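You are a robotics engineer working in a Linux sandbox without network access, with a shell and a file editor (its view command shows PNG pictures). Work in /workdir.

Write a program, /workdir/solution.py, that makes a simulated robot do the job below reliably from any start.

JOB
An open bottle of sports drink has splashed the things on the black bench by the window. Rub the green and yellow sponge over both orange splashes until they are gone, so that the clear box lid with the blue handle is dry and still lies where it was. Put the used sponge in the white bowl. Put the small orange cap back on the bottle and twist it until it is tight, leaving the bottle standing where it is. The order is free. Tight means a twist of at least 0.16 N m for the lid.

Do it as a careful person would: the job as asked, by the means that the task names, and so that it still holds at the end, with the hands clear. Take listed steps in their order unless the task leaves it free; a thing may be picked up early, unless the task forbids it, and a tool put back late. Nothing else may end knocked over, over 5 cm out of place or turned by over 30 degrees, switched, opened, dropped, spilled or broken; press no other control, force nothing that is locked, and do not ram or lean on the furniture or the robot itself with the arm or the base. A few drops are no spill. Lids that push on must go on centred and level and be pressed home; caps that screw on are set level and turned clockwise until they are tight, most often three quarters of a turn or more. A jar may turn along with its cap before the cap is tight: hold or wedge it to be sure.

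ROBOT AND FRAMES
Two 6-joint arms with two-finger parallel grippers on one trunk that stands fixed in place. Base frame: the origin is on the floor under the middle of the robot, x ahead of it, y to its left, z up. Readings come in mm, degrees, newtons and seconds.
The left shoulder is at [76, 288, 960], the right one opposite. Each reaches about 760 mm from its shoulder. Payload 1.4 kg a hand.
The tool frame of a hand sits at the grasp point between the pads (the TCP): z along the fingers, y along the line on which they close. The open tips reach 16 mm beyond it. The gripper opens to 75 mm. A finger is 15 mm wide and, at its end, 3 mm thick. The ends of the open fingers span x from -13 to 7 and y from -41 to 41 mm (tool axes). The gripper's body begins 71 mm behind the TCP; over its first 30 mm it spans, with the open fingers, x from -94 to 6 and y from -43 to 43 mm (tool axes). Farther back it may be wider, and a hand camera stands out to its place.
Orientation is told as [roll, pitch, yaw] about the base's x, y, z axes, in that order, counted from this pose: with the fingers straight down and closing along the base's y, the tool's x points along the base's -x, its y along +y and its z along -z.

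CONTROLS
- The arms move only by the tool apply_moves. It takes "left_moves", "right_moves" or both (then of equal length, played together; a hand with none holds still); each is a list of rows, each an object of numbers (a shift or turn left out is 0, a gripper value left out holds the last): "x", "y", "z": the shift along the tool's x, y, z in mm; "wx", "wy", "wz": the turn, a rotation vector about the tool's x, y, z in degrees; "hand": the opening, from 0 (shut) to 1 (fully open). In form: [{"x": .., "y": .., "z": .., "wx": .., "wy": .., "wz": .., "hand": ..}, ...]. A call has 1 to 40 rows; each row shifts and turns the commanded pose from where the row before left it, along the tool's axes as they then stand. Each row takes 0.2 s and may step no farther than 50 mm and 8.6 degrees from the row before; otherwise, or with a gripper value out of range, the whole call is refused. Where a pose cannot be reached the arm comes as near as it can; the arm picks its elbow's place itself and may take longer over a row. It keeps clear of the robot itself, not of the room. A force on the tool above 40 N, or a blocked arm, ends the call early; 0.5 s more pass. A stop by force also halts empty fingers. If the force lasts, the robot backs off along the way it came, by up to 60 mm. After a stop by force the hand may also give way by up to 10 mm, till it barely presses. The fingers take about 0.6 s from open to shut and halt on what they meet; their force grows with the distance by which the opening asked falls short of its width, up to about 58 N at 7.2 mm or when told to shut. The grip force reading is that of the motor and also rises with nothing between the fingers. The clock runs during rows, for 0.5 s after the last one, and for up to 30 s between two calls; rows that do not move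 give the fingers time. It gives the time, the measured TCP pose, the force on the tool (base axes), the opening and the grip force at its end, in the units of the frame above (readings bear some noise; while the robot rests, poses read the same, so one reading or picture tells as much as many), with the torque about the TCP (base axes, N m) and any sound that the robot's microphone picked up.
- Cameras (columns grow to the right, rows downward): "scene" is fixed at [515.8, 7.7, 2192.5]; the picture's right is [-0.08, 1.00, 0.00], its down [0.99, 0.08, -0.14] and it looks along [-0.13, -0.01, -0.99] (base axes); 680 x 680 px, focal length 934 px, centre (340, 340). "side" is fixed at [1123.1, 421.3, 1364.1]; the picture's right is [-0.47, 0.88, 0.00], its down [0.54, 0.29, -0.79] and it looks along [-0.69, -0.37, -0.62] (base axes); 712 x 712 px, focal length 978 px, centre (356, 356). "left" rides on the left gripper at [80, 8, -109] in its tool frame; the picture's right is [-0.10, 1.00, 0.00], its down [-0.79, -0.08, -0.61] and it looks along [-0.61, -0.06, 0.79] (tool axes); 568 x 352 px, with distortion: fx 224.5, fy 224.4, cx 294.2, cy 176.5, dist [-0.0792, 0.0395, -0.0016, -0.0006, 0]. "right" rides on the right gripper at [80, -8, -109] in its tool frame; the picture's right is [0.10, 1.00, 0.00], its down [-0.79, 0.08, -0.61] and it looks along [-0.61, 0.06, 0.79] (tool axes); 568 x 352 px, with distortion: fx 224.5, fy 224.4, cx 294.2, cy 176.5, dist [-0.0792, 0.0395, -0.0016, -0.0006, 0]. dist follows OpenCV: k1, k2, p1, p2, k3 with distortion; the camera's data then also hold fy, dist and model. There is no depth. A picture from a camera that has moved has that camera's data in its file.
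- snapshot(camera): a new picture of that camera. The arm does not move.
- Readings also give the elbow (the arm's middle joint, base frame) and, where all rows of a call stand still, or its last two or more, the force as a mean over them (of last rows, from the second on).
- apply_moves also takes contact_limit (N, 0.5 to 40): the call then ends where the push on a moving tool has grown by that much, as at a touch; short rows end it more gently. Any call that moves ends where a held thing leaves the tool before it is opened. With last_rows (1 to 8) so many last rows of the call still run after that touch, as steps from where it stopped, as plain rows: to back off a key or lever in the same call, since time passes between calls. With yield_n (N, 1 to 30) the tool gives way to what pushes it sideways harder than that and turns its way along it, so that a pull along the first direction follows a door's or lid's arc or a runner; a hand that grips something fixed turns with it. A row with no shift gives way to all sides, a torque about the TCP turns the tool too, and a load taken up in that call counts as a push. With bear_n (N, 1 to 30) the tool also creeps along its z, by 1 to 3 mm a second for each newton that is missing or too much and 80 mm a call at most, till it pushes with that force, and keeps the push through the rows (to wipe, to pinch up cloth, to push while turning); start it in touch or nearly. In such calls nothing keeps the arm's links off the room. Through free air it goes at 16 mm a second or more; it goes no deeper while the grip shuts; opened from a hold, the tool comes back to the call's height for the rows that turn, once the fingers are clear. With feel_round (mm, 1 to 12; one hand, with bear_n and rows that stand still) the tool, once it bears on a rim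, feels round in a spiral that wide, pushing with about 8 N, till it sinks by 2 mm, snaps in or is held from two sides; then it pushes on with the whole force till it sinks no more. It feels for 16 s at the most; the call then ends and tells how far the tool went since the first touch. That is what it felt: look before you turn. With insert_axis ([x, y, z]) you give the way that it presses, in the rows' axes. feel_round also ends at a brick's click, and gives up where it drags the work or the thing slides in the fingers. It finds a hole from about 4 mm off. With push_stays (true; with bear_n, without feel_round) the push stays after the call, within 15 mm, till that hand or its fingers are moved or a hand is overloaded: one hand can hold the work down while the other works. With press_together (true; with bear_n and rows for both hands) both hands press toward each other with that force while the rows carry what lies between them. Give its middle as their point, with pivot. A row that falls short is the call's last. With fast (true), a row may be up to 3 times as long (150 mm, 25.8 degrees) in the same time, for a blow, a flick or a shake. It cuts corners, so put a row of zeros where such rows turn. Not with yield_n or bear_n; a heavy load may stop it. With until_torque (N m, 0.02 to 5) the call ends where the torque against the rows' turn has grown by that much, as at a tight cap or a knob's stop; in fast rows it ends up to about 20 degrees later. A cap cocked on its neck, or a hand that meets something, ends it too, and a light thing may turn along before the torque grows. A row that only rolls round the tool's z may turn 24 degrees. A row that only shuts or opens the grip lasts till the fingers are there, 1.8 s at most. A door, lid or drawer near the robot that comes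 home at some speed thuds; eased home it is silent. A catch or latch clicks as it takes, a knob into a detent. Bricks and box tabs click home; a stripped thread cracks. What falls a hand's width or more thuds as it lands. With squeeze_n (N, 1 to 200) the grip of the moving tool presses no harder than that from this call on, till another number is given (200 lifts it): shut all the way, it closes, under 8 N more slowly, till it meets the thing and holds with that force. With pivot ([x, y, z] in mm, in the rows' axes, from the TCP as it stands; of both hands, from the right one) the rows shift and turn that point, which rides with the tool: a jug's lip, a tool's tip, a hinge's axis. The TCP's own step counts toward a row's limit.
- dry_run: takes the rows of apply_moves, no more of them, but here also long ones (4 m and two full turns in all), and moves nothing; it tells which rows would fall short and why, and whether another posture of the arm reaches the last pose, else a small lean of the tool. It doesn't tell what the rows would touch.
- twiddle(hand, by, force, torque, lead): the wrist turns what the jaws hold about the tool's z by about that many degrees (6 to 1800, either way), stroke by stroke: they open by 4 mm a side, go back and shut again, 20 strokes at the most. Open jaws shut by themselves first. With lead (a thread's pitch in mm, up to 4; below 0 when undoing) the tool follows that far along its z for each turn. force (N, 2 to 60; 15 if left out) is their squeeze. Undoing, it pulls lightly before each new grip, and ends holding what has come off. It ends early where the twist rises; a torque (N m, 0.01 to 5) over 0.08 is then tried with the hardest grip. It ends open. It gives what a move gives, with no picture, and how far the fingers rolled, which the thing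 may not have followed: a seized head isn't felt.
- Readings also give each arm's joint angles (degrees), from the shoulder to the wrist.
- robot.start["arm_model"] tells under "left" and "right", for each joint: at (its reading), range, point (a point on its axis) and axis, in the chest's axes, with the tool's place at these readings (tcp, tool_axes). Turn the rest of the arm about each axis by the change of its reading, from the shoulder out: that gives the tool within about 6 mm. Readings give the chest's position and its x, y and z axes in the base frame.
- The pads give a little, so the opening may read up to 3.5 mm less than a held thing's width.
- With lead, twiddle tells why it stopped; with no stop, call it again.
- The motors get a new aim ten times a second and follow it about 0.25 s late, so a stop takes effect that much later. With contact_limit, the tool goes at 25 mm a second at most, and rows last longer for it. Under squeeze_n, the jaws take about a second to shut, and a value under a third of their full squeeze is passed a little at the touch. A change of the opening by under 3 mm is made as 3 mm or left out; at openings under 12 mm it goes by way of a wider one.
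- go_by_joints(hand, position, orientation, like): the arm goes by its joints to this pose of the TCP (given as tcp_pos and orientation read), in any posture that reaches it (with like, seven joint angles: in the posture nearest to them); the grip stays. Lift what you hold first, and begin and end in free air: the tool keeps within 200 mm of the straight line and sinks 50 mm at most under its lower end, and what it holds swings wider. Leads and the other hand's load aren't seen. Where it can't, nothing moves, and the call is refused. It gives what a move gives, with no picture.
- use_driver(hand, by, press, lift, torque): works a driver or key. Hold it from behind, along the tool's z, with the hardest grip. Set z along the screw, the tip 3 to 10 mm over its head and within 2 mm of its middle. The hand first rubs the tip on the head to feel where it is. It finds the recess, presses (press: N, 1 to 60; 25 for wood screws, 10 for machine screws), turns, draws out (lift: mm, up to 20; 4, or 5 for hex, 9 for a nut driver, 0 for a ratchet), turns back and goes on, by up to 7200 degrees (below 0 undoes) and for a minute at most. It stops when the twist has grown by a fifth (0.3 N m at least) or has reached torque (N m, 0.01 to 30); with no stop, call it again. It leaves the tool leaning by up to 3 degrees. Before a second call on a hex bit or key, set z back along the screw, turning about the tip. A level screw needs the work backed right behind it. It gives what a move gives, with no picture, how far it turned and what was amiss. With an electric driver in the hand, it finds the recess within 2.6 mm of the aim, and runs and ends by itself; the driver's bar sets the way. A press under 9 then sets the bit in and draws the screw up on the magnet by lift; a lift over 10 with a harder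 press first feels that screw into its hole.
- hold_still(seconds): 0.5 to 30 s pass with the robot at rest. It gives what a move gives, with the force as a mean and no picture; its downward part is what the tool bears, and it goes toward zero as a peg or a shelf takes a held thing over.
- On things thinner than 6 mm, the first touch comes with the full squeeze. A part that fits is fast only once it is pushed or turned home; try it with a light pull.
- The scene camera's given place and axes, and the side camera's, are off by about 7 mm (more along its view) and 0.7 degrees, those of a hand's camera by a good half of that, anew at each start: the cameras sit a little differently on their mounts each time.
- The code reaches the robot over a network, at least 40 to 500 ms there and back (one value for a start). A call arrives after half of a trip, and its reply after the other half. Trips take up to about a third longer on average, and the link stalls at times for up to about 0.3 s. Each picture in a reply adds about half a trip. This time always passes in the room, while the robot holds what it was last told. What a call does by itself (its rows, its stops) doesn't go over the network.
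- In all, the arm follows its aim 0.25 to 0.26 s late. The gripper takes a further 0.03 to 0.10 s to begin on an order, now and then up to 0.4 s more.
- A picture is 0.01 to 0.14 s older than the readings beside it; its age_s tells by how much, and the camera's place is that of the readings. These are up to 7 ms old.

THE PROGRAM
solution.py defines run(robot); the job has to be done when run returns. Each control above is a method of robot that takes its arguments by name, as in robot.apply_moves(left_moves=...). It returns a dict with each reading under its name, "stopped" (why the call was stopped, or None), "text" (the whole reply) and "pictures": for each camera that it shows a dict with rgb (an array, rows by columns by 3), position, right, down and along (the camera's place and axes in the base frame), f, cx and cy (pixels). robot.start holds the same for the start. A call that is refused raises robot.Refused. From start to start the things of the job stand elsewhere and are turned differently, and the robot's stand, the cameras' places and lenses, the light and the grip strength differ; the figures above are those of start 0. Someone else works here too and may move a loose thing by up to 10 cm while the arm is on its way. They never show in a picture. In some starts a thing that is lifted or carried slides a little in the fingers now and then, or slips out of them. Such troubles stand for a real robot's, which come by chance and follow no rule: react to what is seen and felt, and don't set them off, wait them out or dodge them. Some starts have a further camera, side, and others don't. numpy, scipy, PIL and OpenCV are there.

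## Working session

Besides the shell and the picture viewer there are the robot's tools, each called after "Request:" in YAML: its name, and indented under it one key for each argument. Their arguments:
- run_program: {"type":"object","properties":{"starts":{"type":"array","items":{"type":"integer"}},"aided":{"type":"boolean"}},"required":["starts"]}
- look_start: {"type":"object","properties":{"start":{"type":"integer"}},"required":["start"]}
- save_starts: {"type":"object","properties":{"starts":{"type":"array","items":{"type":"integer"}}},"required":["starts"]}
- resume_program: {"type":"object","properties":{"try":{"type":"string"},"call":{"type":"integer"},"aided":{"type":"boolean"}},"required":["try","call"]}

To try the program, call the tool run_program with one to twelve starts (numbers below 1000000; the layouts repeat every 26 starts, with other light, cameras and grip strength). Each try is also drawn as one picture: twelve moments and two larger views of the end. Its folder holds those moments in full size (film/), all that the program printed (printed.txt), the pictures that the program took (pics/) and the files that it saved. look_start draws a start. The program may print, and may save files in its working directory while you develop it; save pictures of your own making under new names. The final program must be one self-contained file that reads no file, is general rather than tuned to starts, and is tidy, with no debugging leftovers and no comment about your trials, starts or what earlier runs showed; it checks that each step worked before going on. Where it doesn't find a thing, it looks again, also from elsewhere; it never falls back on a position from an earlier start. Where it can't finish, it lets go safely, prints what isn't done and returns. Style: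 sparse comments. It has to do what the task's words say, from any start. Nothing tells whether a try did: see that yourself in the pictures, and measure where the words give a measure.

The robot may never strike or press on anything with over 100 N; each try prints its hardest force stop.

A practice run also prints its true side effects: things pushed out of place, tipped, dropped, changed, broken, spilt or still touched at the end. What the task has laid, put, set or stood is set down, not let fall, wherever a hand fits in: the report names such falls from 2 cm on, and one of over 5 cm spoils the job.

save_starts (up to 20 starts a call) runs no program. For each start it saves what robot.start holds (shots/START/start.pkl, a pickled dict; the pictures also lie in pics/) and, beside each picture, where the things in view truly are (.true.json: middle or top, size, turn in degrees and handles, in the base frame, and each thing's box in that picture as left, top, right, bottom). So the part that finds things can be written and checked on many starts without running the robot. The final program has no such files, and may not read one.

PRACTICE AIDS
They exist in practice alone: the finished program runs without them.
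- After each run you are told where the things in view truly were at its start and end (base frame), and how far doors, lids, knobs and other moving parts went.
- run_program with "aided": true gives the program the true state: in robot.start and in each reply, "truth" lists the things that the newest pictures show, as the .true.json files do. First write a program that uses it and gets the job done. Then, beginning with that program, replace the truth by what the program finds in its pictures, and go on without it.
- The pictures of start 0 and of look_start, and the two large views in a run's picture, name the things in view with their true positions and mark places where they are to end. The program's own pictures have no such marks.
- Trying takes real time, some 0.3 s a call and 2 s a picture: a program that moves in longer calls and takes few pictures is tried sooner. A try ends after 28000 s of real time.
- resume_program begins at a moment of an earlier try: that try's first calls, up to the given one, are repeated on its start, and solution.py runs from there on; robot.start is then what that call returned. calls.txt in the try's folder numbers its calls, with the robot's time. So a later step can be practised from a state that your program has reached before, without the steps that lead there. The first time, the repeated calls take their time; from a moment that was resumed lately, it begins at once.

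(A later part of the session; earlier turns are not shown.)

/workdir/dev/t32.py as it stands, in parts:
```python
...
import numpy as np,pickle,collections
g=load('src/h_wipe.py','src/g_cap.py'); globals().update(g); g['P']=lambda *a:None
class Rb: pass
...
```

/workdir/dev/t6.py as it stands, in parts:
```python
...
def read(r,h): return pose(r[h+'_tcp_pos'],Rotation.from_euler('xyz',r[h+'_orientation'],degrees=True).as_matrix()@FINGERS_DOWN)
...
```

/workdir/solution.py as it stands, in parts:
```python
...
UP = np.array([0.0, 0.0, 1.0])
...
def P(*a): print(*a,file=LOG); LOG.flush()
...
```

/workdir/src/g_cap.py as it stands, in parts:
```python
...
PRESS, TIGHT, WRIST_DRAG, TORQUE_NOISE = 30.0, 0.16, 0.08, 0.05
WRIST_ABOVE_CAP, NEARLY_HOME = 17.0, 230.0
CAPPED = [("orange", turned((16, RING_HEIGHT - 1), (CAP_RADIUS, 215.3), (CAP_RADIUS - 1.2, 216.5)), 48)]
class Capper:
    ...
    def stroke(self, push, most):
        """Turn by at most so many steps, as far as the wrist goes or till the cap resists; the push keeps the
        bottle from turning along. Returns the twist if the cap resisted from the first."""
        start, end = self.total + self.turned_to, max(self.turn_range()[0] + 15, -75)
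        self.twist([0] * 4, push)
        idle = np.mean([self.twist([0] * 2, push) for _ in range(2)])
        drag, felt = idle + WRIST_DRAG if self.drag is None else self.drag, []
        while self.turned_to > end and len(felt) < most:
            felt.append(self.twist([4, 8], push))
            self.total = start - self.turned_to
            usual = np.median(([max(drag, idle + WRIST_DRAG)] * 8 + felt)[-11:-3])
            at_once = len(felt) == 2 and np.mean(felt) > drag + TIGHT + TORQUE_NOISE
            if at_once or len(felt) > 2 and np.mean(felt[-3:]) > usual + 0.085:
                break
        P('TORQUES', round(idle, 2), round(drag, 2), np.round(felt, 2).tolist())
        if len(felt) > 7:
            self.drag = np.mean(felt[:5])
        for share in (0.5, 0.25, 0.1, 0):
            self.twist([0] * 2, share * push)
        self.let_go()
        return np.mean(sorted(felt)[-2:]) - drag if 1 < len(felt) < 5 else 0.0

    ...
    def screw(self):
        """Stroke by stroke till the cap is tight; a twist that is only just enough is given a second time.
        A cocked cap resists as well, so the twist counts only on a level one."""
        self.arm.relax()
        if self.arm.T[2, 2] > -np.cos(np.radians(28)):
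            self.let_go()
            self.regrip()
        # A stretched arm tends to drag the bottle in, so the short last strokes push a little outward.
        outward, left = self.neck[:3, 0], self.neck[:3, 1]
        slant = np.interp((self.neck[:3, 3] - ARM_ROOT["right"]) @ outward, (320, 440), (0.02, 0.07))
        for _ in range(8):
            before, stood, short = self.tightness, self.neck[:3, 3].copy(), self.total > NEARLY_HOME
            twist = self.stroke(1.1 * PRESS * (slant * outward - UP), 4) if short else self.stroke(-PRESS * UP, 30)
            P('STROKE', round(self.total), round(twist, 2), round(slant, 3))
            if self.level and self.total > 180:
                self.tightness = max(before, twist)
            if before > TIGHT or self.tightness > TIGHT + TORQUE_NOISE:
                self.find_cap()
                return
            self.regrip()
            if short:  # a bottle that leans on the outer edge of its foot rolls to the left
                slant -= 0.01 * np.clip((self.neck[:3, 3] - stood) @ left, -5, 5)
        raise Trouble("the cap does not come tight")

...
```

```bash
cd /workdir; cp -r src old/src_v7; python - <<'E'
p='src/g_cap.py'; s=open(p).read()
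s=s.replace("WRIST_ABOVE_CAP, NEARLY_HOME = 17.0, 230.0","WRIST_ABOVE_CAP, TWIST_STEP = 17.0, 8.0\nNEARLY_HOME = 255.0  # a little short of three quarters of a turn")
s=s.replace("felt.append(self.twist([4, 8], push))","felt.append(self.twist([TWIST_STEP / 2, TWIST_STEP], push))")
old=s[s.index("            before, stood, short ="):s.index("            P('STROKE'")]
s=s.replace(old,'''            before, stood, steps = self.tightness, self.neck[:3, 3].copy(), (NEARLY_HOME - self.total) / TWIST_STEP
            short = steps < 3
            twist = self.stroke(1.1 * PRESS * (slant * outward - UP), 4) if short else self.stroke(-PRESS * UP, steps)
''')
open(p,'w').write(s)
E
diff old/src_v7/g_cap.py src/g_cap.py; python dev/tidy.py; cp solution.py old/final_c.py; grep -n "#" solution.py; grep -n "open(\|truth\|pickle\|P(" solution.py; sed -n '/def stroke(self, push/,/def let_go/p;/def screw/,/^def carry_out/p' solution.py; python -c "
for s in (211107,983213,536031,965058,318344,185984,983705,330523,644933,176427,943698,117365,972056,111968,361326,856268,4319,4347): print(s,s%26,end=' | ')"; ls runs | grep -c "start\(211107\|983213\|536031\|965058\|318344\|185984\|983705\|330523\|644933\|176427\|4319\|4347\)$"
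```

```text
4c4,5
< WRIST_ABOVE_CAP, NEARLY_HOME = 17.0, 230.0
---
> WRIST_ABOVE_CAP, TWIST_STEP = 17.0, 8.0
> NEARLY_HOME = 255.0  # a little short of three quarters of a turn
191c192
<             felt.append(self.twist([4, 8], push))
---
>             felt.append(self.twist([TWIST_STEP / 2, TWIST_STEP], push))
251,252c252,254
<             before, stood, short = self.tightness, self.neck[:3, 3].copy(), self.total > NEARLY_HOME
<             twist = self.stroke(1.1 * PRESS * (slant * outward - UP), 4) if short else self.stroke(-PRESS * UP, 30)
---
>             before, stood, steps = self.tightness, self.neck[:3, 3].copy(), (NEARLY_HOME - self.total) / TWIST_STEP
>             short = steps < 3
>             twist = self.stroke(1.1 * PRESS * (slant * outward - UP), 4) if short else self.stroke(-PRESS * UP, steps)
1527 lines
10:# Lengths in mm, angles in degrees, forces in N; a pose is a 4x4 matrix in the base frame.
155:# For each thing: the convex parts whose outlines show, as (colour, points, samples).
461:MOST_BEND = np.array([8.6, 8.6, 8.6, 15.0, 15.0, 15.0])  # led much farther, the arm counts as blocked
707:SPONGE_SQUEEZE, SPONGE_PINCH = 7.0, 32.0  # pinched much thinner, foam squirts out of the fingers
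709:# Place, yaw and tilt for the left hand; the right one's are mirrored.
1221:NEARLY_HOME = 255.0  # a little short of three quarters of a turn
1451:        # A stretched arm tends to drag the bottle in, so the short last strokes push a little outward.
1464:            if short:  # a bottle that leans on the outer edge of its foot rolls to the left
    def stroke(self, push, most):
        """Turn by at most so many steps, as far as the wrist goes or till the cap resists; the push keeps the
        bottle from turning along. Returns the twist if the cap resisted from the first."""
        start, end = self.total + self.turned_to, max(self.turn_range()[0] + 15, -75)
        self.twist([0] * 4, push)
        idle = np.mean([self.twist([0] * 2, push) for _ in range(2)])
        drag, felt = idle + WRIST_DRAG if self.drag is None else self.drag, []
        while self.turned_to > end and len(felt) < most:
            felt.append(self.twist([TWIST_STEP / 2, TWIST_STEP], push))
            self.total = start - self.turned_to
            usual = np.median(([max(drag, idle + WRIST_DRAG)] * 8 + felt)[-11:-3])
            at_once = len(felt) == 2 and np.mean(felt) > drag + TIGHT + TORQUE_NOISE
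            if at_once or len(felt) > 2 and np.mean(felt[-3:]) > usual + 0.085:
                break
        if len(felt) > 7:
            self.drag = np.mean(felt[:5])
        for share in (0.5, 0.25, 0.1, 0):
            self.twist([0] * 2, share * push)
        self.let_go()
        return np.mean(sorted(felt)[-2:]) - drag if 1 < len(felt) < 5 else 0.0

    def let_go(self):
    def screw(self):
        """Stroke by stroke till the cap is tight; a twist that is only just enough is given a second time.
        A cocked cap resists as well, so the twist counts only on a level one."""
        self.arm.relax()
        if self.arm.T[2, 2] > -np.cos(np.radians(28)):
            self.let_go()
            self.regrip()
        # A stretched arm tends to drag the bottle in, so the short last strokes push a little outward.
        outward, left = self.neck[:3, 0], self.neck[:3, 1]
        slant = np.interp((self.neck[:3, 3] - ARM_ROOT["right"]) @ outward, (320, 440), (0.02, 0.07))
        for _ in range(8):
            before, stood, steps = self.tightness, self.neck[:3, 3].copy(), (NEARLY_HOME - self.total) / TWIST_STEP
            short = steps < 3
            twist = self.stroke(1.1 * PRESS * (slant * outward - UP), 4) if short else self.stroke(-PRESS * UP, steps)
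            if self.level and self.total > 180:
                self.tightness = max(before, twist)
            if before > TIGHT or self.tightness > TIGHT + TORQUE_NOISE:
                self.find_cap()
                return
            self.regrip()
            if short:  # a bottle that leans on the outer edge of its foot rolls to the left
                slant -= 0.01 * np.clip((self.neck[:3, 3] - stood) @ left, -5, 5)
        raise Trouble("the cap does not come tight")

    def work(self):
        hand = self.hand
        if self.on_neck:
            self.regrip()
        else:
            if hand.held:
                hand.look_around("bottle")
                hand.put_on_bench()
            hand.look_around("cap", "bottle")
            self.fetch()
            self.seat()
        self.screw()


def carry_out(job, tries=8):
211107 13 | 983213 23 | 536031 15 | 965058 16 | 318344 0 | 185984 6 | 983705 21 | 330523 11 | 644933 3 | 176427 17 | 943698 2 | 117365 1 | 972056 20 | 111968 12 | 361326 4 | 856268 10 | 4319 3 | 4347 5 | 0
```

Request:
run_program:
  starts: [211107,983213,536031,965058,318344,185984,983705,330523,644933,176427,943698,972056]
  aided: false

```text
start 211107: the program ran to its end; ended at 363 s after 238 calls; force stops 0; side effects: none; picture: runs/052_start211107/film.png
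truly, at the start (base frame, mm): sponge middle [490.0, 57.0, 456.0]; plastic bowl middle [411.0, -113.0, 463.0], turned -169.0 degrees; orange sports drink bottle middle [395.0, -341.0, 546.0], turned -84.0 degrees; bench box carry handle middle [483.0, 280.0, 458.0], turned to -0.0 degrees (shut 0.0, open 92.0); box lid middle [470.0, 280.0, 447.0], turned 90.0 degrees
truly, at the end (base frame, mm): sponge middle [411.0, -112.0, 463.0]; plastic bowl middle [411.0, -113.0, 463.0], turned -169.0 degrees; orange sports drink bottle middle [393.0, -340.0, 546.0], turned -85.0 degrees; lid middle [393.0, -340.0, 650.0], turned -90.0 degrees; bench box right latch middle [297.0, 600.0, 559.0], turned to 148.0 degrees (shut 0.0, open 150.0); bench box carry handle middle [483.0, 280.0, 458.0], turned to -0.0 degrees (shut 0.0, open 92.0); box lid middle [470.0, 280.0, 447.0], turned 90.0 degrees
truly, parts that move: bench box carry handle turns from 0 (shut) to 92 (open) degrees: -0 at the start, -0 to -0 on the way, -0 at the end; bench box right latch turns from 0 (shut) to 150 (open) degrees: 148 at the start, 148 to 148 on the way, 148 at the end; bench box left latch turns from 0 (shut) to 150 (open) degrees: 148 at the start, 148 to 148 on the way, 148 at the end
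The lid is dry.
The sponge is in the bowl.
The cap is on, turned by 267 degrees and twisted with 0.21 N m.

start 983213: the program ran to its end; ended at 414 s after 262 calls; force stops 0; side effects: none; picture: runs/052_start983213/film.png
truly, at the start (base frame, mm): sponge middle [372.0, 144.0, 456.0]; plastic bowl middle [467.0, -28.0, 463.0], turned 176.0 degrees; orange sports drink bottle middle [365.0, -261.0, 546.0], turned 91.0 degrees
truly, at the end (base frame, mm): sponge middle [468.0, -27.0, 463.0]; plastic bowl middle [467.0, -28.0, 463.0], turned 176.0 degrees; orange sports drink bottle middle [364.0, -259.0, 546.0], turned 80.0 degrees; lid middle [364.0, -259.0, 650.0], turned -129.0 degrees; bench box carry handle middle [483.0, 380.0, 458.0], turned to -0.0 degrees (shut 0.0, open 92.0); box lid middle [470.0, 380.0, 447.0], turned 90.0 degrees
truly, parts that move: bench box carry handle turns from 0 (shut) to 92 (open) degrees: -0 at the start, -0 to -0 on the way, -0 at the end; bench box left latch turns from 0 (shut) to 150 (open) degrees: 148 at the start, 148 to 148 on the way, 148 at the end
The lid is dry.
The sponge is in the bowl.
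The cap is on, turned by 284 degrees and twisted with 0.29 N m.

start 536031: the program ran to its end; ended at 414 s after 270 calls; force stops 0; side effects: none; picture: runs/052_start536031/film.png
truly, at the start (base frame, mm): sponge middle [482.0, 151.0, 456.0]; plastic bowl middle [494.0, -2.0, 463.0], turned -90.0 degrees; orange sports drink bottle middle [425.0, -253.0, 546.0], turned -119.0 degrees
truly, at the end (base frame, mm): sponge middle [494.0, 1.0, 464.0]; plastic bowl middle [494.0, -2.0, 463.0], turned -90.0 degrees; orange sports drink bottle middle [421.0, -253.0, 546.0], turned -121.0 degrees; lid middle [421.0, -253.0, 650.0], turned -72.0 degrees; bench box carry handle middle [483.0, 380.0, 458.0], turned to -0.0 degrees (shut 0.0, open 92.0); box lid middle [470.0, 380.0, 447.0], turned 90.0 degrees
truly, parts that move: bench box carry handle turns from 0 (shut) to 92 (open) degrees: -0 at the start, -0 to -0 on the way, -0 at the end; bench box left latch turns from 0 (shut) to 150 (open) degrees: 148 at the start, 148 to 148 on the way, 148 at the end
The lid is dry.
The sponge is in the bowl.
The cap is on, turned by 266 degrees and twisted with 0.21 N m.

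start 965058: the program ran to its end; ended at 443 s after 243 calls; force stops 0; side effects: none; picture: runs/052_start965058/film.png
truly, at the start (base frame, mm): sponge middle [395.0, 55.0, 456.0]; plastic bowl middle [435.0, -116.0, 463.0], turned 12.0 degrees; orange sports drink bottle middle [437.0, -364.0, 546.0], turned -129.0 degrees
truly, at the end (base frame, mm): sponge middle [435.0, -116.0, 463.0]; plastic bowl middle [435.0, -116.0, 463.0], turned 12.0 degrees; orange sports drink bottle middle [436.0, -359.0, 546.0], turned -143.0 degrees; lid middle [436.0, -359.0, 650.0], turned -130.0 degrees; bench box carry handle middle [483.0, 280.0, 458.0], turned to -0.0 degrees (shut 0.0, open 92.0); box lid middle [470.0, 280.0, 447.0], turned 90.0 degrees
truly, parts that move: bench box carry handle turns from 0 (shut) to 92 (open) degrees: -0 at the start, -0 to -0 on the way, -0 at the end; bench box right latch turns from 0 (shut) to 150 (open) degrees: 148 at the start, 148 to 148 on the way, 148 at the end; bench box left latch turns from 0 (shut) to 150 (open) degrees: 148 at the start, 148 to 148 on the way, 148 at the end
The lid is dry.
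The sponge is in the bowl.
The cap is on, turned by 283 degrees and twisted with 0.22 N m.

start 318344: the program ran to its end; ended at 373 s after 239 calls; force stops 0; side effects: none; picture: runs/052_start318344/film.png
truly, at the start (base frame, mm): sponge middle [398.0, 100.0, 456.0]; plastic bowl middle [446.0, -58.0, 463.0], turned 85.0 degrees; orange sports drink bottle middle [400.0, -244.0, 546.0], turned -19.0 degrees; lid middle [530.0, -200.0, 447.0], turned 90.0 degrees
truly, at the end (base frame, mm): sponge middle [449.0, -57.0, 464.0]; plastic bowl middle [446.0, -58.0, 463.0], turned 85.0 degrees; orange sports drink bottle middle [397.0, -240.0, 546.0], turned -32.0 degrees; lid middle [397.0, -240.0, 650.0], turned -77.0 degrees; bench box carry handle middle [483.0, 330.0, 458.0], turned to -0.0 degrees (shut 0.0, open 92.0); box lid middle [470.0, 330.0, 447.0], turned 90.0 degrees
truly, parts that move: bench box carry handle turns from 0 (shut) to 92 (open) degrees: -0 at the start, -0 to -0 on the way, -0 at the end; bench box left latch turns from 0 (shut) to 150 (open) degrees: 148 at the start, 148 to 148 on the way, 148 at the end; bench box right latch turns from 0 (shut) to 150 (open) degrees: 148 at the start, 148 to 148 on the way, 148 at the end
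The lid is dry.
The sponge is in the bowl.
The cap is on, turned by 272 degrees and twisted with 0.23 N m.

start 185984: the program ran to its end; ended at 478 s after 287 calls; force stops 0; side effects: none; picture: runs/052_start185984/film.png
truly, at the start (base frame, mm): sponge middle [553.0, 101.0, 456.0]; plastic bowl middle [513.0, -65.0, 463.0], turned -170.0 degrees; orange sports drink bottle middle [375.0, -280.0, 546.0], turned 39.0 degrees; lid middle [530.0, -200.0, 447.0], turned 90.0 degrees
truly, at the end (base frame, mm): sponge middle [517.0, -68.0, 464.0]; plastic bowl middle [514.0, -66.0, 463.0], turned -170.0 degrees; orange sports drink bottle middle [372.0, -280.0, 546.0], turned 36.0 degrees; lid middle [372.0, -280.0, 650.0], turned -85.0 degrees; bench box carry handle middle [483.0, 330.0, 458.0], turned to -0.0 degrees (shut 0.0, open 92.0); box lid middle [470.0, 330.0, 447.0], turned 90.0 degrees
truly, parts that move: bench box carry handle turns from 0 (shut) to 92 (open) degrees: -0 at the start, -0 to -0 on the way, -0 at the end; bench box left latch turns from 0 (shut) to 150 (open) degrees: 148 at the start, 148 to 148 on the way, 148 at the end; bench box right latch turns from 0 (shut) to 150 (open) degrees: 148 at the start, 148 to 148 on the way, 148 at the end
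The lid is dry.
The sponge is in the bowl.
Interrupted: the cap has turned in the fingers.
The cap is on, turned by 273 degrees and twisted with 0.26 N m.

start 983705: the program ran to its end; ended at 426 s after 269 calls; force stops 0; side effects: none; picture: runs/052_start983705/film.png
truly, at the start (base frame, mm): sponge middle [548.0, 141.0, 456.0]; plastic bowl middle [470.0, -10.0, 463.0], turned 90.0 degrees; orange sports drink bottle middle [386.0, -240.0, 546.0], turned -110.0 degrees; lid middle [530.0, -150.0, 447.0], turned 90.0 degrees; bench box carry handle middle [483.0, 380.0, 458.0], turned to -0.0 degrees (shut 0.0, open 92.0); box lid middle [470.0, 380.0, 447.0], turned 90.0 degrees
truly, at the end (base frame, mm): sponge middle [470.0, -9.0, 463.0]; plastic bowl middle [470.0, -10.0, 463.0], turned 90.0 degrees; orange sports drink bottle middle [382.0, -241.0, 546.0], turned -111.0 degrees; lid middle [382.0, -241.0, 650.0], turned -140.0 degrees; bench box carry handle middle [483.0, 380.0, 458.0], turned to -0.0 degrees (shut 0.0, open 92.0); box lid middle [470.0, 380.0, 447.0], turned 90.0 degrees
truly, parts that move: bench box carry handle turns from 0 (shut) to 92 (open) degrees: -0 at the start, -0 to -0 on the way, -0 at the end; bench box left latch turns from 0 (shut) to 150 (open) degrees: 148 at the start, 148 to 148 on the way, 148 at the end
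The lid is dry.
The sponge is in the bowl.
The cap is on, turned by 262 degrees and twisted with 0.22 N m.

start 330523: the program ran to its end; ended at 371 s after 239 calls; force stops 0; side effects: none; picture: runs/052_start330523/film.png
truly, at the start (base frame, mm): sponge middle [510.0, 99.0, 456.0]; plastic bowl middle [478.0, -50.0, 463.0], turned 176.0 degrees; orange sports drink bottle middle [381.0, -296.0, 546.0], turned -94.0 degrees; lid middle [530.0, -200.0, 447.0], turned 90.0 degrees; bench box carry handle middle [483.0, 330.0, 458.0], turned to -0.0 degrees (shut 0.0, open 92.0); box lid middle [470.0, 330.0, 447.0], turned 90.0 degrees
truly, at the end (base frame, mm): sponge middle [478.0, -50.0, 463.0]; plastic bowl middle [478.0, -50.0, 463.0], turned 176.0 degrees; orange sports drink bottle middle [377.0, -296.0, 546.0], turned -97.0 degrees; lid middle [377.0, -296.0, 650.0], turned -83.0 degrees; bench box carry handle middle [483.0, 330.0, 458.0], turned to -0.0 degrees (shut 0.0, open 92.0); box lid middle [470.0, 330.0, 447.0], turned 90.0 degrees; bench box right latch middle [297.0, 650.0, 559.0], turned to 148.0 degrees (shut 0.0, open 150.0)
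truly, parts that move: bench box carry handle turns from 0 (shut) to 92 (open) degrees: -0 at the start, -0 to -0 on the way, -0 at the end; bench box right latch turns from 0 (shut) to 150 (open) degrees: 148 at the start, 148 to 148 on the way, 148 at the end; bench box left latch turns from 0 (shut) to 150 (open) degrees: 148 at the start, 148 to 148 on the way, 148 at the end
The lid is dry.
The sponge is in the bowl.
The cap is on, turned by 272 degrees and twisted with 0.23 N m.

start 644933: the program ran to its end; ended at 504 s after 291 calls; force stops 0; side effects: none; picture: runs/052_start644933/film.png
truly, at the start (base frame, mm): sponge middle [448.0, 71.0, 456.0]; plastic bowl middle [451.0, -83.0, 463.0], turned 1.0 degrees; orange sports drink bottle middle [503.0, -317.0, 546.0], turned -159.0 degrees
truly, at the end (base frame, mm): sponge middle [452.0, -80.0, 464.0]; plastic bowl middle [451.0, -82.0, 463.0], turned 1.0 degrees; orange sports drink bottle middle [499.0, -314.0, 546.0], turned -162.0 degrees; lid middle [499.0, -314.0, 650.0], turned -172.0 degrees; bench box carry handle middle [533.0, 330.0, 458.0], turned to -0.0 degrees (shut 0.0, open 92.0); box lid middle [520.0, 330.0, 447.0], turned 90.0 degrees
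truly, parts that move: bench box carry handle turns from 0 (shut) to 92 (open) degrees: -0 at the start, -0 to -0 on the way, -0 at the end; bench box right latch turns from 0 (shut) to 150 (open) degrees: 148 at the start, 148 to 148 on the way, 148 at the end; bench box left latch turns from 0 (shut) to 150 (open) degrees: 148 at the start, 148 to 148 on the way, 148 at the end
The lid is dry.
The sponge is in the bowl.
The cap is on, turned by 262 degrees and twisted with 0.23 N m.

start 176427: the program ran to its end; ended at 421 s after 257 calls; force stops 0; side effects: none; picture: runs/052_start176427/film.png
truly, at the start (base frame, mm): sponge middle [491.0, 99.0, 456.0]; plastic bowl middle [388.0, -64.0, 463.0], turned -87.0 degrees; orange sports drink bottle middle [358.0, -225.0, 546.0], turned -31.0 degrees; lid middle [480.0, -200.0, 447.0], turned 90.0 degrees
truly, at the end (base frame, mm): sponge middle [389.0, -66.0, 463.0]; plastic bowl middle [389.0, -65.0, 463.0], turned -87.0 degrees; orange sports drink bottle middle [354.0, -225.0, 546.0], turned -32.0 degrees; lid middle [354.0, -225.0, 650.0], turned -49.0 degrees; bench box carry handle middle [433.0, 330.0, 458.0], turned to -0.0 degrees (shut 0.0, open 92.0); box lid middle [420.0, 330.0, 447.0], turned 90.0 degrees; bench box right latch middle [247.0, 650.0, 559.0], turned to 148.0 degrees (shut 0.0, open 150.0)
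truly, parts that move: bench box carry handle turns from 0 (shut) to 92 (open) degrees: -0 at the start, -0 to -0 on the way, -0 at the end; bench box right latch turns from 0 (shut) to 150 (open) degrees: 148 at the start, 148 to 148 on the way, 148 at the end; bench box left latch turns from 0 (shut) to 150 (open) degrees: 148 at the start, 148 to 148 on the way, 148 at the end
The lid is dry.
The sponge is in the bowl.
The cap is on, turned by 271 degrees and twisted with 0.27 N m.

start 943698: the program ran to its end; ended at 440 s after 273 calls; force stops 0; side effects: none; picture: runs/052_start943698/film.png
truly, at the start (base frame, mm): sponge middle [447.0, 146.0, 456.0]; plastic bowl middle [441.0, -18.0, 463.0], turned 92.0 degrees; orange sports drink bottle middle [397.0, -209.0, 546.0], turned 55.0 degrees; lid middle [530.0, -150.0, 447.0], turned 90.0 degrees
truly, at the end (base frame, mm): sponge middle [441.0, -18.0, 463.0]; plastic bowl middle [441.0, -18.0, 463.0], turned 92.0 degrees; orange sports drink bottle middle [394.0, -209.0, 546.0], turned 53.0 degrees; lid middle [394.0, -209.0, 650.0], turned -46.0 degrees; bench box carry handle middle [483.0, 380.0, 458.0], turned to -0.0 degrees (shut 0.0, open 92.0); box lid middle [470.0, 380.0, 447.0], turned 90.0 degrees
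truly, parts that move: bench box carry handle turns from 0 (shut) to 92 (open) degrees: -0 at the start, -0 to -0 on the way, -0 at the end; bench box left latch turns from 0 (shut) to 150 (open) degrees: 148 at the start, 148 to 148 on the way, 148 at the end
The lid is dry.
The sponge is in the bowl.
The cap is on, turned by 268 degrees and twisted with 0.25 N m.

start 972056: the program ran to its end; ended at 459 s after 293 calls; force stops 0; side effects: none; picture: runs/052_start972056/film.png
truly, at the start (base frame, mm): sponge middle [488.0, 95.0, 456.0]; plastic bowl middle [519.0, -69.0, 463.0], turned -177.0 degrees; orange sports drink bottle middle [493.0, -288.0, 546.0], turned -12.0 degrees
truly, at the end (base frame, mm): sponge middle [520.0, -68.0, 463.0]; plastic bowl middle [519.0, -69.0, 463.0], turned -177.0 degrees; orange sports drink bottle middle [491.0, -288.0, 546.0], turned -31.0 degrees; lid middle [491.0, -288.0, 650.0], turned -139.0 degrees; bench box carry handle middle [533.0, 330.0, 458.0], turned to -0.0 degrees (shut 0.0, open 92.0); box lid middle [520.0, 330.0, 447.0], turned 90.0 degrees
truly, parts that move: bench box carry handle turns from 0 (shut) to 92 (open) degrees: -0 at the start, -0 to -0 on the way, -0 at the end; bench box left latch turns from 0 (shut) to 150 (open) degrees: 148 at the start, 148 to 148 on the way, 148 at the end; bench box right latch turns from 0 (shut) to 150 (open) degrees: 148 at the start, 148 to 148 on the way, 148 at the end
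The lid is dry.
The sponge is in the bowl.
The cap is on, turned by 288 degrees and twisted with 0.24 N m.
```

```bash
cd /workdir; ls; ls runs | tail -20; wc -l solution.py; cmp solution.py old/final_c.py && echo same
```

```text
__pycache__
dev
old
pics
runs
shots
solution.py
src
start0
051_start5200
051_start5201
051_start5204
051_start5209
051_start5212
051_start5215
051_start5217
051_start5222
052_start176427
052_start185984
052_start211107
052_start318344
052_start330523
052_start536031
052_start644933
052_start943698
052_start965058
052_start972056
052_start983213
052_start983705
1526 solution.py
same
```

```bash
cd /workdir; ls runs/052_start176427 runs/052_start176427/film; for d in runs/052_*; do echo == $d; cat $d/printed.txt | tail -15; done
```

```text
runs/052_start176427:
calls.txt
film
film.png
pics
printed.txt
solution.py

runs/052_start176427/film:
00_0s.png
01_24s.png
02_45s.png
03_69s.png
04_87s.png
05_113s.png
06_146s.png
07_182s.png
08_220s.png
09_275s.png
10_341s.png
11_421s.png
== runs/052_start176427
The lid is dry.
The sponge is in the bowl.
The cap is on, turned by 271 degrees and twisted with 0.27 N m.
== runs/052_start185984
The lid is dry.
The sponge is in the bowl.
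Interrupted: the cap has turned in the fingers.
The cap is on, turned by 273 degrees and twisted with 0.26 N m.
== runs/052_start211107
The lid is dry.
The sponge is in the bowl.
The cap is on, turned by 267 degrees and twisted with 0.21 N m.
== runs/052_start318344
The lid is dry.
The sponge is in the bowl.
The cap is on, turned by 272 degrees and twisted with 0.23 N m.
== runs/052_start330523
The lid is dry.
The sponge is in the bowl.
The cap is on, turned by 272 degrees and twisted with 0.23 N m.
== runs/052_start536031
The lid is dry.
The sponge is in the bowl.
The cap is on, turned by 266 degrees and twisted with 0.21 N m.
== runs/052_start644933
The lid is dry.
The sponge is in the bowl.
The cap is on, turned by 262 degrees and twisted with 0.23 N m.
== runs/052_start943698
The lid is dry.
The sponge is in the bowl.
The cap is on, turned by 268 degrees and twisted with 0.25 N m.
== runs/052_start965058
The lid is dry.
The sponge is in the bowl.
The cap is on, turned by 283 degrees and twisted with 0.22 N m.
== runs/052_start972056
The lid is dry.
The sponge is in the bowl.
The cap is on, turned by 288 degrees and twisted with 0.24 N m.
== runs/052_start983213
The lid is dry.
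The sponge is in the bowl.
The cap is on, turned by 284 degrees and twisted with 0.29 N m.
== runs/052_start983705
The lid is dry.
The sponge is in the bowl.
The cap is on, turned by 262 degrees and twisted with 0.22 N m.
```

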